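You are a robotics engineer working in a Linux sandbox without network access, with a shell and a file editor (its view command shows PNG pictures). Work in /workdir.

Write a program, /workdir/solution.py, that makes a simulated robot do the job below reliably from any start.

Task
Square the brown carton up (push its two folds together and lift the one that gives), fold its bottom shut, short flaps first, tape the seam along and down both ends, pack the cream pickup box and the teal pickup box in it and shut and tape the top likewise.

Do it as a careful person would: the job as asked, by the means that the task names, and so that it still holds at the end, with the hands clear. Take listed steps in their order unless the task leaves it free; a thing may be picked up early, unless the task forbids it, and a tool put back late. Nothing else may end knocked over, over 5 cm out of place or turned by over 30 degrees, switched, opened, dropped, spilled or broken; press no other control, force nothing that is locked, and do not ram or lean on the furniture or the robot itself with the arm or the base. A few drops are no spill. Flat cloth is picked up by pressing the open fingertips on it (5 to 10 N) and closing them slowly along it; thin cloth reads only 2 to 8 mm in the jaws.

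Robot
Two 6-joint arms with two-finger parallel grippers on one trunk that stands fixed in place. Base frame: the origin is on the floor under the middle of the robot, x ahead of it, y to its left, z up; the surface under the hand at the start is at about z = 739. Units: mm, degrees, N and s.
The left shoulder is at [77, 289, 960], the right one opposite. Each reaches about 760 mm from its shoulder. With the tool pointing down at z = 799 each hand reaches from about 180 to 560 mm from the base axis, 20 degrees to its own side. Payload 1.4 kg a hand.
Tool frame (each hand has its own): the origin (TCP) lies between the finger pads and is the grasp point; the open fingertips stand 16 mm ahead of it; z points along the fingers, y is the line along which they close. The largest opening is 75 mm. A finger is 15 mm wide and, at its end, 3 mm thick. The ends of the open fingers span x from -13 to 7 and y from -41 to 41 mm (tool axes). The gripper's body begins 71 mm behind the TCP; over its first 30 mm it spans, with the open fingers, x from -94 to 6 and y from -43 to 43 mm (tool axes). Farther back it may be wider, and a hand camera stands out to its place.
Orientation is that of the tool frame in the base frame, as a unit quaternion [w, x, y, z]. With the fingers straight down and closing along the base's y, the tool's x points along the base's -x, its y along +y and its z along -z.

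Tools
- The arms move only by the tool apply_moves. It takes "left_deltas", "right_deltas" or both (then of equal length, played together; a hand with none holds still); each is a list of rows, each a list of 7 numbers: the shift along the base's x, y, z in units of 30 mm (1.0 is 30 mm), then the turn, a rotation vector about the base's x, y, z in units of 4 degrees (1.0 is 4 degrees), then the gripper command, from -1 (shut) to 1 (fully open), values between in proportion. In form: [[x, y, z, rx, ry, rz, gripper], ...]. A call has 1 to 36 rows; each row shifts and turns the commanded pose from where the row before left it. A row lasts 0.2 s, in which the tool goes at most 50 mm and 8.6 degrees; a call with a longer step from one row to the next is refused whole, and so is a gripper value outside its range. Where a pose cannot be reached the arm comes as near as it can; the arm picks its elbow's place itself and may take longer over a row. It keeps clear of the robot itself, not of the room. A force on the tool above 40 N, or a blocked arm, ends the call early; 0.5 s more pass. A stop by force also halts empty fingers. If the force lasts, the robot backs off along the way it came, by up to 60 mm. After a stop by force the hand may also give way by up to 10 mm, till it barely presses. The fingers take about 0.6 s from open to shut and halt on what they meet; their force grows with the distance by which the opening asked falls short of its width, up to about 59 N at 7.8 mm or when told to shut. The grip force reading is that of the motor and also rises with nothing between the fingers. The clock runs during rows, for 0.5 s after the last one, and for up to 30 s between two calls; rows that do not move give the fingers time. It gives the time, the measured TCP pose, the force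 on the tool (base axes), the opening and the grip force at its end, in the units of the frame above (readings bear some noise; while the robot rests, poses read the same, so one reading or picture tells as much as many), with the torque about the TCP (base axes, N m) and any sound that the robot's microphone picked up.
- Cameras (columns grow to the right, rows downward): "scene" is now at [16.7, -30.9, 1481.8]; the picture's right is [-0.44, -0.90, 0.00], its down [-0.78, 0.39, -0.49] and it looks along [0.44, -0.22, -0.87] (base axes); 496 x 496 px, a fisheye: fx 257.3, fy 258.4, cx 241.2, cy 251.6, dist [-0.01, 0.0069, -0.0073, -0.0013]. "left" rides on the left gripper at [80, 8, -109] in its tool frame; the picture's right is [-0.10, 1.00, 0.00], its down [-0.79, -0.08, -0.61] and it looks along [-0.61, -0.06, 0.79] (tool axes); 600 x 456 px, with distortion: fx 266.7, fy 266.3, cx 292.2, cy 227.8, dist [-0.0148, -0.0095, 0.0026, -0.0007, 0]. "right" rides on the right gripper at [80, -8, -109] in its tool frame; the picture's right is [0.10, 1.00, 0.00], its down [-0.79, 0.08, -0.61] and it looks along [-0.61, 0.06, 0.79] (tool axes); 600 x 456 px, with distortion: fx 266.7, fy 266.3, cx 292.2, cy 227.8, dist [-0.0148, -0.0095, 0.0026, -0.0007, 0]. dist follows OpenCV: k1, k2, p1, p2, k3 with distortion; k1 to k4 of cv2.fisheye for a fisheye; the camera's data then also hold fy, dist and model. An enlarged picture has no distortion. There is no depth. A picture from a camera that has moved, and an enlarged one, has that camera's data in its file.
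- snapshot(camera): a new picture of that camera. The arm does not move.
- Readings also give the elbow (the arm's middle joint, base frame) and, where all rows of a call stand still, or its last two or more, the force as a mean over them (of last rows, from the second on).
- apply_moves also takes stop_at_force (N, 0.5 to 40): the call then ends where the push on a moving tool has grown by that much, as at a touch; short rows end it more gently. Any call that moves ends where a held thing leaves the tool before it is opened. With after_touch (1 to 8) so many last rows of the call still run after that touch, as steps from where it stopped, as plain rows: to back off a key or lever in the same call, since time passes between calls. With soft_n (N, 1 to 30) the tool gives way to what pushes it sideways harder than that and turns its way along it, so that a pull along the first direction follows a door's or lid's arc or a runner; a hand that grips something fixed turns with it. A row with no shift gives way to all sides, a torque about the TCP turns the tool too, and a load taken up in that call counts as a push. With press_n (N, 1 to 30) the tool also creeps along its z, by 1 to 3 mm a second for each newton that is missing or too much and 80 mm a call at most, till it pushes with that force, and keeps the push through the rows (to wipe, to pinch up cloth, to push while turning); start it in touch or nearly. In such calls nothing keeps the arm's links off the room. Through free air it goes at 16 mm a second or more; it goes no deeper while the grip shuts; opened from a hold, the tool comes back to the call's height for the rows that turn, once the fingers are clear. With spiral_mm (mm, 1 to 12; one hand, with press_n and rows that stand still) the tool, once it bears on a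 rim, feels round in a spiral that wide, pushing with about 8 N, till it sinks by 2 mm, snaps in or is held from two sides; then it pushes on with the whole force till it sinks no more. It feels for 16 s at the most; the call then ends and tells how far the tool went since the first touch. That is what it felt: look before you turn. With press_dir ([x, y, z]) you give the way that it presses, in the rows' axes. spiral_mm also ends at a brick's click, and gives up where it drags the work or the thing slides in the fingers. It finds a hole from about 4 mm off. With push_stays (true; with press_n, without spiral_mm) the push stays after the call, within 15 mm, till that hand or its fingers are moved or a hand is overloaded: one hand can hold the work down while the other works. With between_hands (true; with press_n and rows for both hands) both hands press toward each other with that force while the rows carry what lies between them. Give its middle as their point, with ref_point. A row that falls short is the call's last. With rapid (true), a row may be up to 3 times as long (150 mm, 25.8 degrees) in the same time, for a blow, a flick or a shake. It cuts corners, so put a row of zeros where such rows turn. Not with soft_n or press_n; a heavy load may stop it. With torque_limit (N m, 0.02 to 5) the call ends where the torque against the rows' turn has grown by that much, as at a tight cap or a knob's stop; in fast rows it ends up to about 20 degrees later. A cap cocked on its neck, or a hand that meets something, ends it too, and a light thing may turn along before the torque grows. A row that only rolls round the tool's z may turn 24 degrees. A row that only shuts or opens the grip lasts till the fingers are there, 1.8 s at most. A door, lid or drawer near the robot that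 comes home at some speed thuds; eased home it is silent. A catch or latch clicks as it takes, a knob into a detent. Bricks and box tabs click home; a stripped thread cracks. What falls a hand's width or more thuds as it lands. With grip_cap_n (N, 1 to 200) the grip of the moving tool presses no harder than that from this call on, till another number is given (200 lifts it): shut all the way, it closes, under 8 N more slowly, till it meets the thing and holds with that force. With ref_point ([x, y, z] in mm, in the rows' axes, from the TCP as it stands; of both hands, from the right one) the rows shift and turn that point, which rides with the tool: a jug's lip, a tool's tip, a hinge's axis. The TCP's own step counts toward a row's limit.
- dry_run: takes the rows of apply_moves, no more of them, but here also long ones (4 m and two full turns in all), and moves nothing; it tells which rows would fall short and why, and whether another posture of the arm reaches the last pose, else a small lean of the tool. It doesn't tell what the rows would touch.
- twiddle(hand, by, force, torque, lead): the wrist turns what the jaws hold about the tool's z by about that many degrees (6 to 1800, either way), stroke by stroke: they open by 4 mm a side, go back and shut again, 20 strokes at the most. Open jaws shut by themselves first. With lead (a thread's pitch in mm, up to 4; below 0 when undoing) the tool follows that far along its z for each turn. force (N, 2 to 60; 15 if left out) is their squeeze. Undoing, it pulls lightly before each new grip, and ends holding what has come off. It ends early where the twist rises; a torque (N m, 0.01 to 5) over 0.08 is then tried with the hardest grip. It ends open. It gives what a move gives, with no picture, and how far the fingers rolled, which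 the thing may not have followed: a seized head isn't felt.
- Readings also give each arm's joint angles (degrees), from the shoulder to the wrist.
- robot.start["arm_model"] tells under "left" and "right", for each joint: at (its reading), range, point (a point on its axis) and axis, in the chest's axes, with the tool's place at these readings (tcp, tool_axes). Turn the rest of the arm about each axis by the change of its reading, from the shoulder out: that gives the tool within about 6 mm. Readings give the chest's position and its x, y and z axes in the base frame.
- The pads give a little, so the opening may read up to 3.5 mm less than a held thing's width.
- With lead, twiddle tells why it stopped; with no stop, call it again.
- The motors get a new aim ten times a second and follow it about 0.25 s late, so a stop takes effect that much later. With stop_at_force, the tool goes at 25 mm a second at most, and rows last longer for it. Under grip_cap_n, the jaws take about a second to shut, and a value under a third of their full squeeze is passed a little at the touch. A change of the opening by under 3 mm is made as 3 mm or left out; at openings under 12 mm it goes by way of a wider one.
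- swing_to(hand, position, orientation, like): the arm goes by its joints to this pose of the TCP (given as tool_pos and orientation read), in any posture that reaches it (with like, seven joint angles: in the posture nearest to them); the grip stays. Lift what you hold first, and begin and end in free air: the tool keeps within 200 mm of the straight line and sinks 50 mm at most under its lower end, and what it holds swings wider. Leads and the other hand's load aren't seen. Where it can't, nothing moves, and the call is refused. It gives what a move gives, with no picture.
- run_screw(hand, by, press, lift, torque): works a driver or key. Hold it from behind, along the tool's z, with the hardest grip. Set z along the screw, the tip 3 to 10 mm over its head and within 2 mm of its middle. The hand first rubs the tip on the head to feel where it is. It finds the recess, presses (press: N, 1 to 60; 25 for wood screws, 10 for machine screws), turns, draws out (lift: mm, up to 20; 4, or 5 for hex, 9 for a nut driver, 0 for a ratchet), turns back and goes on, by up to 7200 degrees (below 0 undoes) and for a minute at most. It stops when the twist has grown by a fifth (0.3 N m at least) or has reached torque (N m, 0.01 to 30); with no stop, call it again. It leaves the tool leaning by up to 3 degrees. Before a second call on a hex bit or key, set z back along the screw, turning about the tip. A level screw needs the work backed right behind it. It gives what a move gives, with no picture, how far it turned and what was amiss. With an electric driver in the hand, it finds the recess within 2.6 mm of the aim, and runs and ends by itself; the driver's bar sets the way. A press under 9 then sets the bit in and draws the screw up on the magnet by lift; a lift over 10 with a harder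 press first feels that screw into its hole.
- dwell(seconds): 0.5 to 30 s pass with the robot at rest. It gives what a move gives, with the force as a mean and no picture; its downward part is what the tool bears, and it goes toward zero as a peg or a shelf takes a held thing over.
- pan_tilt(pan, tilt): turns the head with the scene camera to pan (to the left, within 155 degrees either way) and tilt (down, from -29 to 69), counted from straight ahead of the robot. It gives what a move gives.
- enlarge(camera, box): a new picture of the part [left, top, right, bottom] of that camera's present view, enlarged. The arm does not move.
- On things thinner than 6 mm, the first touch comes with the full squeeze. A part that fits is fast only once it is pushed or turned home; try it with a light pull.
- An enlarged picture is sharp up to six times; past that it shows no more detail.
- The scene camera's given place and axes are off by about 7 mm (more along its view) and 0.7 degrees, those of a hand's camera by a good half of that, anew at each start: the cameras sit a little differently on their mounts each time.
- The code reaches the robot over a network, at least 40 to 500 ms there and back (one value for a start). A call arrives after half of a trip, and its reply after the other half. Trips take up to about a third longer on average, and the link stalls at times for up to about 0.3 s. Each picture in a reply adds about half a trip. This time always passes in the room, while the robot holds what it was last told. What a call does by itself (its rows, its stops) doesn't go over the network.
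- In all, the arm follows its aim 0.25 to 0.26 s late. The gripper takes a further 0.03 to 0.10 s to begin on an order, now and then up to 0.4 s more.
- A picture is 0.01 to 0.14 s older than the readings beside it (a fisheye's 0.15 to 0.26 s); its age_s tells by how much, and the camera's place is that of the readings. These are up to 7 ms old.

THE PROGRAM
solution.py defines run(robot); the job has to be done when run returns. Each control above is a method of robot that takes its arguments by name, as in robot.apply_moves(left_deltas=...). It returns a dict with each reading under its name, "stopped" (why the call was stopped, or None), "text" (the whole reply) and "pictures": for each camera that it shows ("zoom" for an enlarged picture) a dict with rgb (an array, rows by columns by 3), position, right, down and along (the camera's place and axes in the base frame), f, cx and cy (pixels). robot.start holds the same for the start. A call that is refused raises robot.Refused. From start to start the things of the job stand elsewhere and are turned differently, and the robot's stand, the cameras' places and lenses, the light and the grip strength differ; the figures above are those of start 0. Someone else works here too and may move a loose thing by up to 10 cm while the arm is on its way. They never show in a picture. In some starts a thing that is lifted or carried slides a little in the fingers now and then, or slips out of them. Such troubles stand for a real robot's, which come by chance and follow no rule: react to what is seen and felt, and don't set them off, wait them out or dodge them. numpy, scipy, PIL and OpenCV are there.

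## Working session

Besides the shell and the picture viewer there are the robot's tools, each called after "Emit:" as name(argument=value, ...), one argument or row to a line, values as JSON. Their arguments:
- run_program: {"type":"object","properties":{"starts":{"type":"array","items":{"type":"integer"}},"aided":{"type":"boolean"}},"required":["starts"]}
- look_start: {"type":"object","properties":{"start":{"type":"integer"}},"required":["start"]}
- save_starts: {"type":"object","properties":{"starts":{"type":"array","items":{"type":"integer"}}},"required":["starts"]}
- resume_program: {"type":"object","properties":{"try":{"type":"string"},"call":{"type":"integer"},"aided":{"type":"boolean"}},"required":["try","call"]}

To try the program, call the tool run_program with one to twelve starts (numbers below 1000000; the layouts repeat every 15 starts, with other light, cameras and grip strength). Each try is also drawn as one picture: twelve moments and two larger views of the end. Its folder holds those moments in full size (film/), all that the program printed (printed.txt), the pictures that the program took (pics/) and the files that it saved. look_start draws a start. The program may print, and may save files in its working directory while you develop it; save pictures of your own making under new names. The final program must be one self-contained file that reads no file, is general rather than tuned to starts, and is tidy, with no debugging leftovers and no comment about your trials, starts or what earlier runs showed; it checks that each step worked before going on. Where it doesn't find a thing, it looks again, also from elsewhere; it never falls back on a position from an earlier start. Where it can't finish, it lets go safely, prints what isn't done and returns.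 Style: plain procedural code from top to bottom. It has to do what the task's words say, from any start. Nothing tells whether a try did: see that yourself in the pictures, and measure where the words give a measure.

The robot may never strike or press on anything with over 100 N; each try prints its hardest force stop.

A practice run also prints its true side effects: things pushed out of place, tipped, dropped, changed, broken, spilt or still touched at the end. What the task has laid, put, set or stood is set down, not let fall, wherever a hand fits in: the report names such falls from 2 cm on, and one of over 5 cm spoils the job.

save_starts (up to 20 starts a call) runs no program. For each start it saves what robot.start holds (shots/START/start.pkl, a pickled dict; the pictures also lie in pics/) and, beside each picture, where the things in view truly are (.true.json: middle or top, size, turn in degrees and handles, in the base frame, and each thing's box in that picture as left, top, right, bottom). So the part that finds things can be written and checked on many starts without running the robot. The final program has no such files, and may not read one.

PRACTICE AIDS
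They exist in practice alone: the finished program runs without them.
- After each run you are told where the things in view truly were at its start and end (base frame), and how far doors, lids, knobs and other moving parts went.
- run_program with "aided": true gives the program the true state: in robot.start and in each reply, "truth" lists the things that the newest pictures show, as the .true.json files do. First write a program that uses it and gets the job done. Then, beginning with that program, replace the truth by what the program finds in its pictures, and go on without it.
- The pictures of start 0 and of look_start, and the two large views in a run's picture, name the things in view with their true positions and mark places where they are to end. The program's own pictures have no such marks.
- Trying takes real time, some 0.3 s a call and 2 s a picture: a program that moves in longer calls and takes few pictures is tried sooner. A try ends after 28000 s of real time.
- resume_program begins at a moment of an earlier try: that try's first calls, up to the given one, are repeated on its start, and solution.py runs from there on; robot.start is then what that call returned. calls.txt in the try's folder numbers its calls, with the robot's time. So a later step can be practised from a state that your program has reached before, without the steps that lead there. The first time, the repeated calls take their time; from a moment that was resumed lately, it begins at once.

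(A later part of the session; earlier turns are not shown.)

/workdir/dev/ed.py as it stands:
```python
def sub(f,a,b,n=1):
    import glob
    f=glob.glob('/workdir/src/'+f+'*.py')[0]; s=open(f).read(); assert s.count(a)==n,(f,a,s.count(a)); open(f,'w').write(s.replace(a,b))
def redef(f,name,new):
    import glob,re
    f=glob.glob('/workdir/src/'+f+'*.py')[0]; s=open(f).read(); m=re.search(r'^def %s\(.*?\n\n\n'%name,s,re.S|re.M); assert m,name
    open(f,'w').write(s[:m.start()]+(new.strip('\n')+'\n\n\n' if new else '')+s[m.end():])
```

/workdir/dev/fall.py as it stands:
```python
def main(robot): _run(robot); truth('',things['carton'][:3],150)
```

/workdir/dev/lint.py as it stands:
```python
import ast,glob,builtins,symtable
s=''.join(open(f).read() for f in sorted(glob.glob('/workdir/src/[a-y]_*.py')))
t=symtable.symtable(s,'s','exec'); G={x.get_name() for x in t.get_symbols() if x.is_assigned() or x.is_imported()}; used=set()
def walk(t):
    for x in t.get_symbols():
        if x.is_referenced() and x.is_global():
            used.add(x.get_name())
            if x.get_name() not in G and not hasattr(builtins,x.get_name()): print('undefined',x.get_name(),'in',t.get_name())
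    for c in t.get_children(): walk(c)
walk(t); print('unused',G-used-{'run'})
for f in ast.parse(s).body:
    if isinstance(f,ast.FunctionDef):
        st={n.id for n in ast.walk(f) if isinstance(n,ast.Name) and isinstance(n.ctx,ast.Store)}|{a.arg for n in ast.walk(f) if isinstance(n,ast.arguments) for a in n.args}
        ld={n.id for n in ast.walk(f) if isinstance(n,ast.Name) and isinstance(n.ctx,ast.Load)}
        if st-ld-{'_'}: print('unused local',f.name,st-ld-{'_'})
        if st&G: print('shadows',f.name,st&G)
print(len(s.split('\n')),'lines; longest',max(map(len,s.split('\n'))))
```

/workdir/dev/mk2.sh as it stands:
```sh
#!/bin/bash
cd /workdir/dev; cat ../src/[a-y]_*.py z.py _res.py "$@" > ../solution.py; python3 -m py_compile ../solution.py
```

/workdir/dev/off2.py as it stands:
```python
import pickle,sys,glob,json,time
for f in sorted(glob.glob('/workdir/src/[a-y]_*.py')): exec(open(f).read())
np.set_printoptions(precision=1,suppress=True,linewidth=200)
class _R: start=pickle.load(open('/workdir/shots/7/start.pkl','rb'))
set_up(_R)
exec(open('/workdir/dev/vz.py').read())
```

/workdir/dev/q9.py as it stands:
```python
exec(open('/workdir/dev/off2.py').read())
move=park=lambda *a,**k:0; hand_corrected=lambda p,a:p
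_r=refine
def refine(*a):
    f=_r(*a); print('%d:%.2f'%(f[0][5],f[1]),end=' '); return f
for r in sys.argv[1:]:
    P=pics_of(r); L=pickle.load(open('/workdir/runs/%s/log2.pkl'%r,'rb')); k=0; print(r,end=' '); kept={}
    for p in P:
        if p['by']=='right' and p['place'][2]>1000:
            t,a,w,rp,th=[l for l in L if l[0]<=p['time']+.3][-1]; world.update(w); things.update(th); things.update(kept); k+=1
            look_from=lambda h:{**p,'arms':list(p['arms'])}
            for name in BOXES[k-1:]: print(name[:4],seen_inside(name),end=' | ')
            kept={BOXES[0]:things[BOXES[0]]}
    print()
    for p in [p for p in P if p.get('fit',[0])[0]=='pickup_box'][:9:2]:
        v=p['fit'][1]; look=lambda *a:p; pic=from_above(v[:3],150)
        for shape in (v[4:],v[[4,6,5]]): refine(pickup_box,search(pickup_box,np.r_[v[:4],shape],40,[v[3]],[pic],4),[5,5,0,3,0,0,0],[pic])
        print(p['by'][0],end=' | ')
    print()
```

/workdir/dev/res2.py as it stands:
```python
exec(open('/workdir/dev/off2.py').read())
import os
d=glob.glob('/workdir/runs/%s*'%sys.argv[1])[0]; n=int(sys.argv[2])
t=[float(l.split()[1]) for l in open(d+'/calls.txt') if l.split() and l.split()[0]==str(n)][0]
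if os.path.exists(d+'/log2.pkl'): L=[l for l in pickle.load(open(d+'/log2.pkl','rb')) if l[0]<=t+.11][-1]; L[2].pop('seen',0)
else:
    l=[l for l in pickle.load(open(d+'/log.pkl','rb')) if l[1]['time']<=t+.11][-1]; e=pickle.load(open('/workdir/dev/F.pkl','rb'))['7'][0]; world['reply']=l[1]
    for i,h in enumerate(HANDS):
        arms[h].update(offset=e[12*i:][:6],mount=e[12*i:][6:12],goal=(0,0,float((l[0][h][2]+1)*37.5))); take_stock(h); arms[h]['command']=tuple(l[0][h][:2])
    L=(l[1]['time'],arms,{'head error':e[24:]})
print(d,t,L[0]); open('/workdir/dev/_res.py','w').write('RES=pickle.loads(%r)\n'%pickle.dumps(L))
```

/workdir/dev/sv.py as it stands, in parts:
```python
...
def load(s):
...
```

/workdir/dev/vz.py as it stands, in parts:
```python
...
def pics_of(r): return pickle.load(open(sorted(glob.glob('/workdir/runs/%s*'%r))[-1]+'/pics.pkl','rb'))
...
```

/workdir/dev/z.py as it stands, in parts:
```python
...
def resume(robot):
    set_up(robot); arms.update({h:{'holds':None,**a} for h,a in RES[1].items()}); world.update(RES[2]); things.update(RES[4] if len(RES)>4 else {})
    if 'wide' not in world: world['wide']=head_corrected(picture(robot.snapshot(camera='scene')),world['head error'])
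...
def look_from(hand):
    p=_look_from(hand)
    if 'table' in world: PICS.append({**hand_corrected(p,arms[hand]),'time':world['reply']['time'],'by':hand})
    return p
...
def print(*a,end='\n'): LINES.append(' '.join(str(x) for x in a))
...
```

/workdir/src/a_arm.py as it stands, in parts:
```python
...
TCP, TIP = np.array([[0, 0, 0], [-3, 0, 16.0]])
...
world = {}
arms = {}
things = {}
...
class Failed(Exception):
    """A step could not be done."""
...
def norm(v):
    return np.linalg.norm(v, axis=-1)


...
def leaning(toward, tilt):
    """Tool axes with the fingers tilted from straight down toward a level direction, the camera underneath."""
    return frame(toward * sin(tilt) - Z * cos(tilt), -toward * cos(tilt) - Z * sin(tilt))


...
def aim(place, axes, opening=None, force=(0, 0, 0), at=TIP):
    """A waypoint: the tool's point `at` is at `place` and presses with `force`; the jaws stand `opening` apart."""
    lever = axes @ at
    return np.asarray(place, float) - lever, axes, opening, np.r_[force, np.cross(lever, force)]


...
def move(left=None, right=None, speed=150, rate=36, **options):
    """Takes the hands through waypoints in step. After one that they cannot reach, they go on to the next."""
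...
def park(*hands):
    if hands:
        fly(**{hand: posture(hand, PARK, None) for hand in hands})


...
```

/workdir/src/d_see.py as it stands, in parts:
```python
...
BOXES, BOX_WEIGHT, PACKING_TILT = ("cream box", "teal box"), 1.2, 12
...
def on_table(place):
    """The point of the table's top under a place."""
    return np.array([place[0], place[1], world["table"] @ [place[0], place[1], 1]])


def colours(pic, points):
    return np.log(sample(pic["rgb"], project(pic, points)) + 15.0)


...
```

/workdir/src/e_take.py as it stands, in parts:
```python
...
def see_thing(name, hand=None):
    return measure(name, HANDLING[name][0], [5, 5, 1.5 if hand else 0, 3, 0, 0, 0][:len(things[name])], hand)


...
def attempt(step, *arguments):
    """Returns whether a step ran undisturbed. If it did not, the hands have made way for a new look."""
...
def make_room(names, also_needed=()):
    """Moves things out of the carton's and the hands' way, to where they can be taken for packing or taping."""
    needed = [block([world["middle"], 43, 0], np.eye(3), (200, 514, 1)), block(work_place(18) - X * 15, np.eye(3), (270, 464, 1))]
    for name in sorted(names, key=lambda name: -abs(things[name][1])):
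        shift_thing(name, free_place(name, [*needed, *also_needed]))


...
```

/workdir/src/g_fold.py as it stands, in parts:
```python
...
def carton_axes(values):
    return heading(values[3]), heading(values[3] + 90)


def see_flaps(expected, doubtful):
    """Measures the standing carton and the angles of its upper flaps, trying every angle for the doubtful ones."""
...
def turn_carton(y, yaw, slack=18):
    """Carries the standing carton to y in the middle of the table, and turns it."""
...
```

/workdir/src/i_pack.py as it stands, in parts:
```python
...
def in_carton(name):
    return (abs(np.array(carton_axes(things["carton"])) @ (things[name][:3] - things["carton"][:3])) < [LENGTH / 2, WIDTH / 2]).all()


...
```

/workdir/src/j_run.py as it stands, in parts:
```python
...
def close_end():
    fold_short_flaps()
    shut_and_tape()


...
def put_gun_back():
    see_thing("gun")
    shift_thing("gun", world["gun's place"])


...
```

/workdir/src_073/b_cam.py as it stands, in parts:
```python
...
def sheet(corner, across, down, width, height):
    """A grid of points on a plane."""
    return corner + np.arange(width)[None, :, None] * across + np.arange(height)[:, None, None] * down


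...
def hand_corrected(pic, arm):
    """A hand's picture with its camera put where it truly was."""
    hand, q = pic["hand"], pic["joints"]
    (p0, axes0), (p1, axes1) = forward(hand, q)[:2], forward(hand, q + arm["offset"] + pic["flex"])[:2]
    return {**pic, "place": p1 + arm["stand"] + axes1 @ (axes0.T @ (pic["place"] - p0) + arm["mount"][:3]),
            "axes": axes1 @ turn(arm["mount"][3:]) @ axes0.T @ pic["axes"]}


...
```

```bash
cd /workdir/dev; sed -i "s/list(p\['arms'\])/list(p['arms'][:16])/; s/\[:9:2\]/[:0]/" q9.py; python3 q9.py 074_start4 074_start5 074_start7 074_start8 074_start9 | grep .; echo "" > _res.py; ./mk2.sh fall.py
```

```text
074_start4 52:0.61 33:0.55 crea True | 51:0.27 32:0.54 teal True | 
074_start5 51:0.56 33:0.46 crea True | 50:0.23 32:0.23 teal False | 50:0.63 32:0.52 teal True | 
074_start7 52:0.61 34:0.37 crea True | 51:0.47 33:0.35 teal True | 51:0.62 33:0.41 teal True | 
074_start8 51:0.56 34:0.58 crea True | 51:0.42 33:0.26 teal True | 51:0.66 33:0.48 teal True | 
074_start9 49:0.55 33:0.48 crea True | 49:0.44 32:0.29 teal True | 49:0.66 32:0.43 teal True | 
```

```bash
cd /workdir/dev; cat > q10.py <<'E'
exec(open('/workdir/dev/off2.py').read())
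for r in sys.argv[1:]:
    P=pics_of(r); L=pickle.load(open('/workdir/runs/%s/log2.pkl'%r,'rb'))
    for p in P:
        if p['by']=='right' and p['place'][2]>1000:
            t,a,w,rp,th=[l for l in L if l[0]<=p['time']+.3][-1]; world.update(w); v=th['carton']; al,ac=carton_axes(v)
            c=cv2.blur(colours(p,sheet(on_table(v)+Z*40-al*35-ac*65,al*2,ac*2,65,65)),(3,3)); card=np.median(c[35:] if not in_carton('teal box') else c[:,-8:],(0,1)) if things.update(th) is None else 0
            d=c-card; print(r[4:],'cream',(np.median(d[8:24,10:45],(0,1))*100).round(),'other',(np.median(d[38:56,10:45],(0,1))*100).round(),'card 99%',(np.percentile(d[35:]@np.array([[0,1,0],[-1,1,0],[-1,2,0]]).T,99,(0,1))*100).round())
E
python3 q10.py 074_start4 074_start5 074_start7 074_start8 074_start9 073_start1
```

```text
start4 cream [73. 89. 98.] other [23. 22. 21.] card 99% [41.  3. 40.]
start5 cream [68. 79. 82.] other [17. 17. 17.] card 99% [33.  2. 33.]
start5 cream [133. 143. 148.] other [ 49.  92. 117.] card 99% [122.  58. 152.]
start7 cream [60. 70. 79.] other [8. 9. 9.] card 99% [23.  3. 23.]
start7 cream [129. 138. 148.] other [ 46.  95. 122.] card 99% [127.  70. 157.]
start8 cream [70. 81. 91.] other [16. 16. 17.] card 99% [36.  4. 36.]
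start8 cream [122. 135. 146.] other [ 21.  84. 110.] card 99% [112.  73. 165.]
start9 cream [74. 87. 97.] other [11. 10. 10.] card 99% [32.  2. 31.]
start9 cream [129. 143. 152.] other [ 32.  88. 119.] card 99% [128.  70. 164.]
start1 cream [58. 77. 84.] other [15. 14. 14.] card 99% [30.  3. 31.]
start1 cream [110.  61.  41.] other [23. 18. 17.] card 99% [55. 20. 35.]
```

```bash
cd /workdir/dev; cat > e.py <<'E'
from ed import *
redef('i','seen_inside','''
def seen_inside(name):
    """Looks into the carton from the right hand for the box's colour."""
    floor, (along, across) = on_table(things["carton"]), carton_axes(things["carton"])
    move(right=aim(floor - along * 20 + Z * 205, leaning(along, PACKING_TILT), 75, at=TCP))
    pic = hand_corrected(look_from("right"), arms["right"])
    park("right")
    red, green, _ = cv2.blur(colours(pic, sheet(floor + Z * 40 - along * 95 - across * 65, along, across, 190, 130)), (5, 5)).T
    card = green - red < np.percentile(green - red, 30)
    tint, light = (shade - np.median(shade[card]) for shade in (green - red, green))
    return np.mean((tint > 0.3) & (light > -0.2) if name == "teal box" else (tint > 0.06) & (light > 0.45)) > 0.05
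''')
redef('i','pack','''
def pack(name, side, roll, aside):
    for _ in range(8):
        place = see_thing(name)[:2]
        if in_carton(name):
            return
        if norm(place - things["carton"][:2]) < 235:
            turn_carton(min(place[1] + 280, 160), 90)
        make_room([name])
        turn_carton(0, 90)
        if not attempt(put_in, name, side, roll, aside):
            see_flaps(things["carton"][5:9], (5, 6, 7, 8))
        if seen_inside(name):
            return
    raise Failed("the %s could not be packed" % name)
''')
E
python3 e.py; python3 lint.py; cat > f16.py <<'E'
def main(robot):
    resume(robot); pack("teal box", 1, 14, 24); close_end(); put_gun_back(); print('The carton ok')
E
python3 res2.py 074_start4 334; ./mk2.sh f16.py
```

```text
unused set()
1742 lines; longest 166
/workdir/runs/074_start4 666.9 666.9
```

Emit:
resume_program(
  try="074_start4",
  call=334,
  aided=true,
)

```text
start 4: the program ran to its end; ended at 1181 s after 248 calls; force stops 0; side effects: none; picture: runs/080_start4/film.png
truly, at the start (base frame, mm): cream pickup box middle [456.0, -176.0, 761.0], turned 129.0 degrees; brown carton inside top [366.0, 184.0, 817.0], turned -88.0 degrees; teal pickup box middle [598.0, -245.0, 761.0], turned 77.0 degrees; brown carton left bottom flap middle [327.0, 213.0, 752.0], turned to 0.0 degrees (shut 90.0, open 0.0); brown carton front bottom flap middle [324.0, 183.0, 746.0], turned to 0.0 degrees (shut 90.0, open 0.0); brown carton left wall middle [404.0, 216.0, 752.0], turned to 2.0 degrees (shut 90.0, open 0.0); brown carton left top flap middle [482.0, 218.0, 752.0], turned to 0.0 degrees (shut 90.0, open 0.0); brown carton front top flap middle [487.0, 188.0, 746.0], turned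 to 0.0 degrees (shut 90.0, open 0.0); brown carton back bottom flap middle [328.0, 43.0, 754.0], turned to 0.0 degrees (shut 90.0, open 0.0); brown carton back wall middle [410.0, 46.0, 754.0], turned to 178.0 degrees (shut 90.0, open 0.0); brown carton right bottom flap middle [333.0, 13.0, 748.0], turned to -0.0 degrees (shut 90.0, open 0.0); brown carton right wall middle [411.0, 16.0, 748.0], turned to 2.0 degrees (shut 90.0, open 0.0); brown carton back top flap middle [491.0, 48.0, 754.0], turned to 0.0 degrees (shut 90.0, open 0.0); brown carton right top flap middle [488.0, 18.0, 748.0], turned to -0.0 degrees (shut 90.0, open 0.0); green jack plug middle [592.0, -472.0, 786.0], turned -91.0 degrees; red tape gun middle [543.0, 400.0, 773.0], turned -8.0 degrees
truly, at the end (base frame, mm): brown carton middle [421.0, -1.0, 791.0], turned -149.0 degrees; red tape gun middle [536.0, 398.0, 773.0], turned -8.0 degrees; brown carton back top flap middle [368.0, 93.0, 837.0], turned to 90.4 degrees (shut 90.0, open 0.0); brown carton back wall middle [349.0, 124.0, 791.0], turned to 88.6 degrees (shut 90.0, open 0.0); brown carton left top flap middle [441.0, 97.0, 833.0], turned to 90.0 degrees (shut 90.0, open 0.0); green jack plug middle [592.0, -472.0, 786.0], turned -91.0 degrees; brown carton left wall middle [472.0, 115.0, 791.0], turned to 91.4 degrees (shut 90.0, open 0.0); yellow jack plug middle [591.0, -532.0, 786.0], turned -91.0 degrees; brown carton front top flap middle [402.0, 30.0, 837.0], turned to 89.8 degrees (shut 90.0, open 0.0); brown carton right top flap middle [329.0, 26.0, 829.0], turned to 95.7 degrees (shut 90.0, open 0.0); red jack plug middle [590.0, -592.0, 786.0], turned -91.0 degrees; brown carton right wall middle [298.0, 9.0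, 791.0], turned to 91.4 degrees (shut 90.0, open 0.0)
truly, parts that move: brown carton left bottom flap turns from 90 (shut) to 0 (open) degrees: 0 at the start, 0 to 168.6 on the way, 89.7 at the end; brown carton front bottom flap turns from 90 (shut) to 0 (open) degrees: 0 at the start, 0 to 90.6 on the way, 90 at the end; brown carton left wall turns from 90 (shut) to 0 (open) degrees: 2 at the start, 2 to 135 on the way, 91.4 at the end; brown carton left top flap turns from 90 (shut) to 0 (open) degrees: 0 at the start, -3 to 131.3 on the way, 90 at the end; brown carton front top flap turns from 90 (shut) to 0 (open) degrees: 0 at the start, -2 to 90.4 on the way, 89.8 at the end; brown carton back bottom flap turns from 90 (shut) to 0 (open) degrees: 0 at the start, -1.2 to 90.5 on the way, 90 at the end; brown carton back wall turns from 90 (shut) to 0 (open) degrees: 178 at the start, 45 to 178 on the way, 88.6 at the end; brown carton right bottom flap turns from 90 (shut) to 0 (open) degrees: -0 at the start, -0 to 168 on the way, 89.7 at the end
['The carton ok']
```

```bash
cd /workdir/dev; python3 dg.py 080
```

```text
080_start4 in:teal@667 <thud> 
   !! t686 stopped in row 6 (right hand): held thing left tool  | 
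   !!! back_out t686 an arm stopped in row 6 (right hand): held thing left th | 
   !!! not seen inside | c@706 mv:teal@726 c@751 in:teal@768 SHORT@802 
   !!! back_out t805 carton has moved | SHORT@818 c@845 trap@866 long@909 c@954 long@974 hold@1016 r Sr r r r rr rr rr r rSr S gun [ 7.6  1.9  5.9 -1. ] T36 T20 mv:gun@1142 mv:gun@1163
```

```bash
cd /workdir/dev; grep -E "^t(79|80|81|9[0-9])[0-9] " ../runs/080_start4/lines.txt | cut -c1-120; echo "" > _res.py; ./mk2.sh fall.py
```

```text
t805 #22 standing_ 366 10 785 84 88 -2 -1 4 -2 90 91 89 89 0.38 bbf=90 fbf=90 lbf=90 lw=92 rbf=90
t818 #23 standing_ 366 10 785 84 88 -1 -1 4 -2 90 91 89 89 0.39 lbf=90 lw=92 rbf=90
t818 #24 standing_ 366 11 785 84 88 -1 -1 4 -2 88 90 89 90 0.40 lbf=90 lw=92 rbf=90
t909 #31 standing_ 387 67 785 30 88 82 94 1 32 90 90 89 88 0.44 bbf=90 ftf=32 lbf=90 ltf=82 lw=91 rtf=96
t909 #32 standing_ 387 67 785 31 88 82 94 1 31 92 90 89 88 0.42 bbf=90 ftf=32 lbf=90 ltf=82 lw=91 rtf=96
t917 #33 standing_ 387 67 785 30 89 82 94 1 31 92 89 90 88 0.43 bbf=90 fbf=90 ftf=32 lbf=90 ltf=82 lw=91 rbf=90 rtf=96
t954 #34 standing_ 417 5 785 41 89 84 93 39 45 92 90 90 88 0.37 ftf=38 ltf=83 lw=92 rbf=90 rtf=96
t954 #35 standing_ 418 5 785 40 88 84 94 2 38 91 90 90 88 0.45 ftf=38 ltf=83 lw=92 rbf=90 rtf=96
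t961 #36 standing_ 418 6 785 41 88 84 94 2 37 91 90 89 88 0.44 bbf=90 fbf=90 ftf=38 lbf=90 ltf=83 lw=92 rbf=90 rtf=96
t974 #37 standing_ 381 63 785 33 88 83 94 2 37 92 90 89 88 0.43 bbf=90 ftf=38 lbf=90 ltf=83 lw=92 rtf=96
t979 #38 standing_ 380 63 785 33 89 83 94 2 37 92 90 89 88 0.42 bbf=90 fbf=90 ftf=38 lbf=90 ltf=83 lw=92 rbf=90 rtf=96
```

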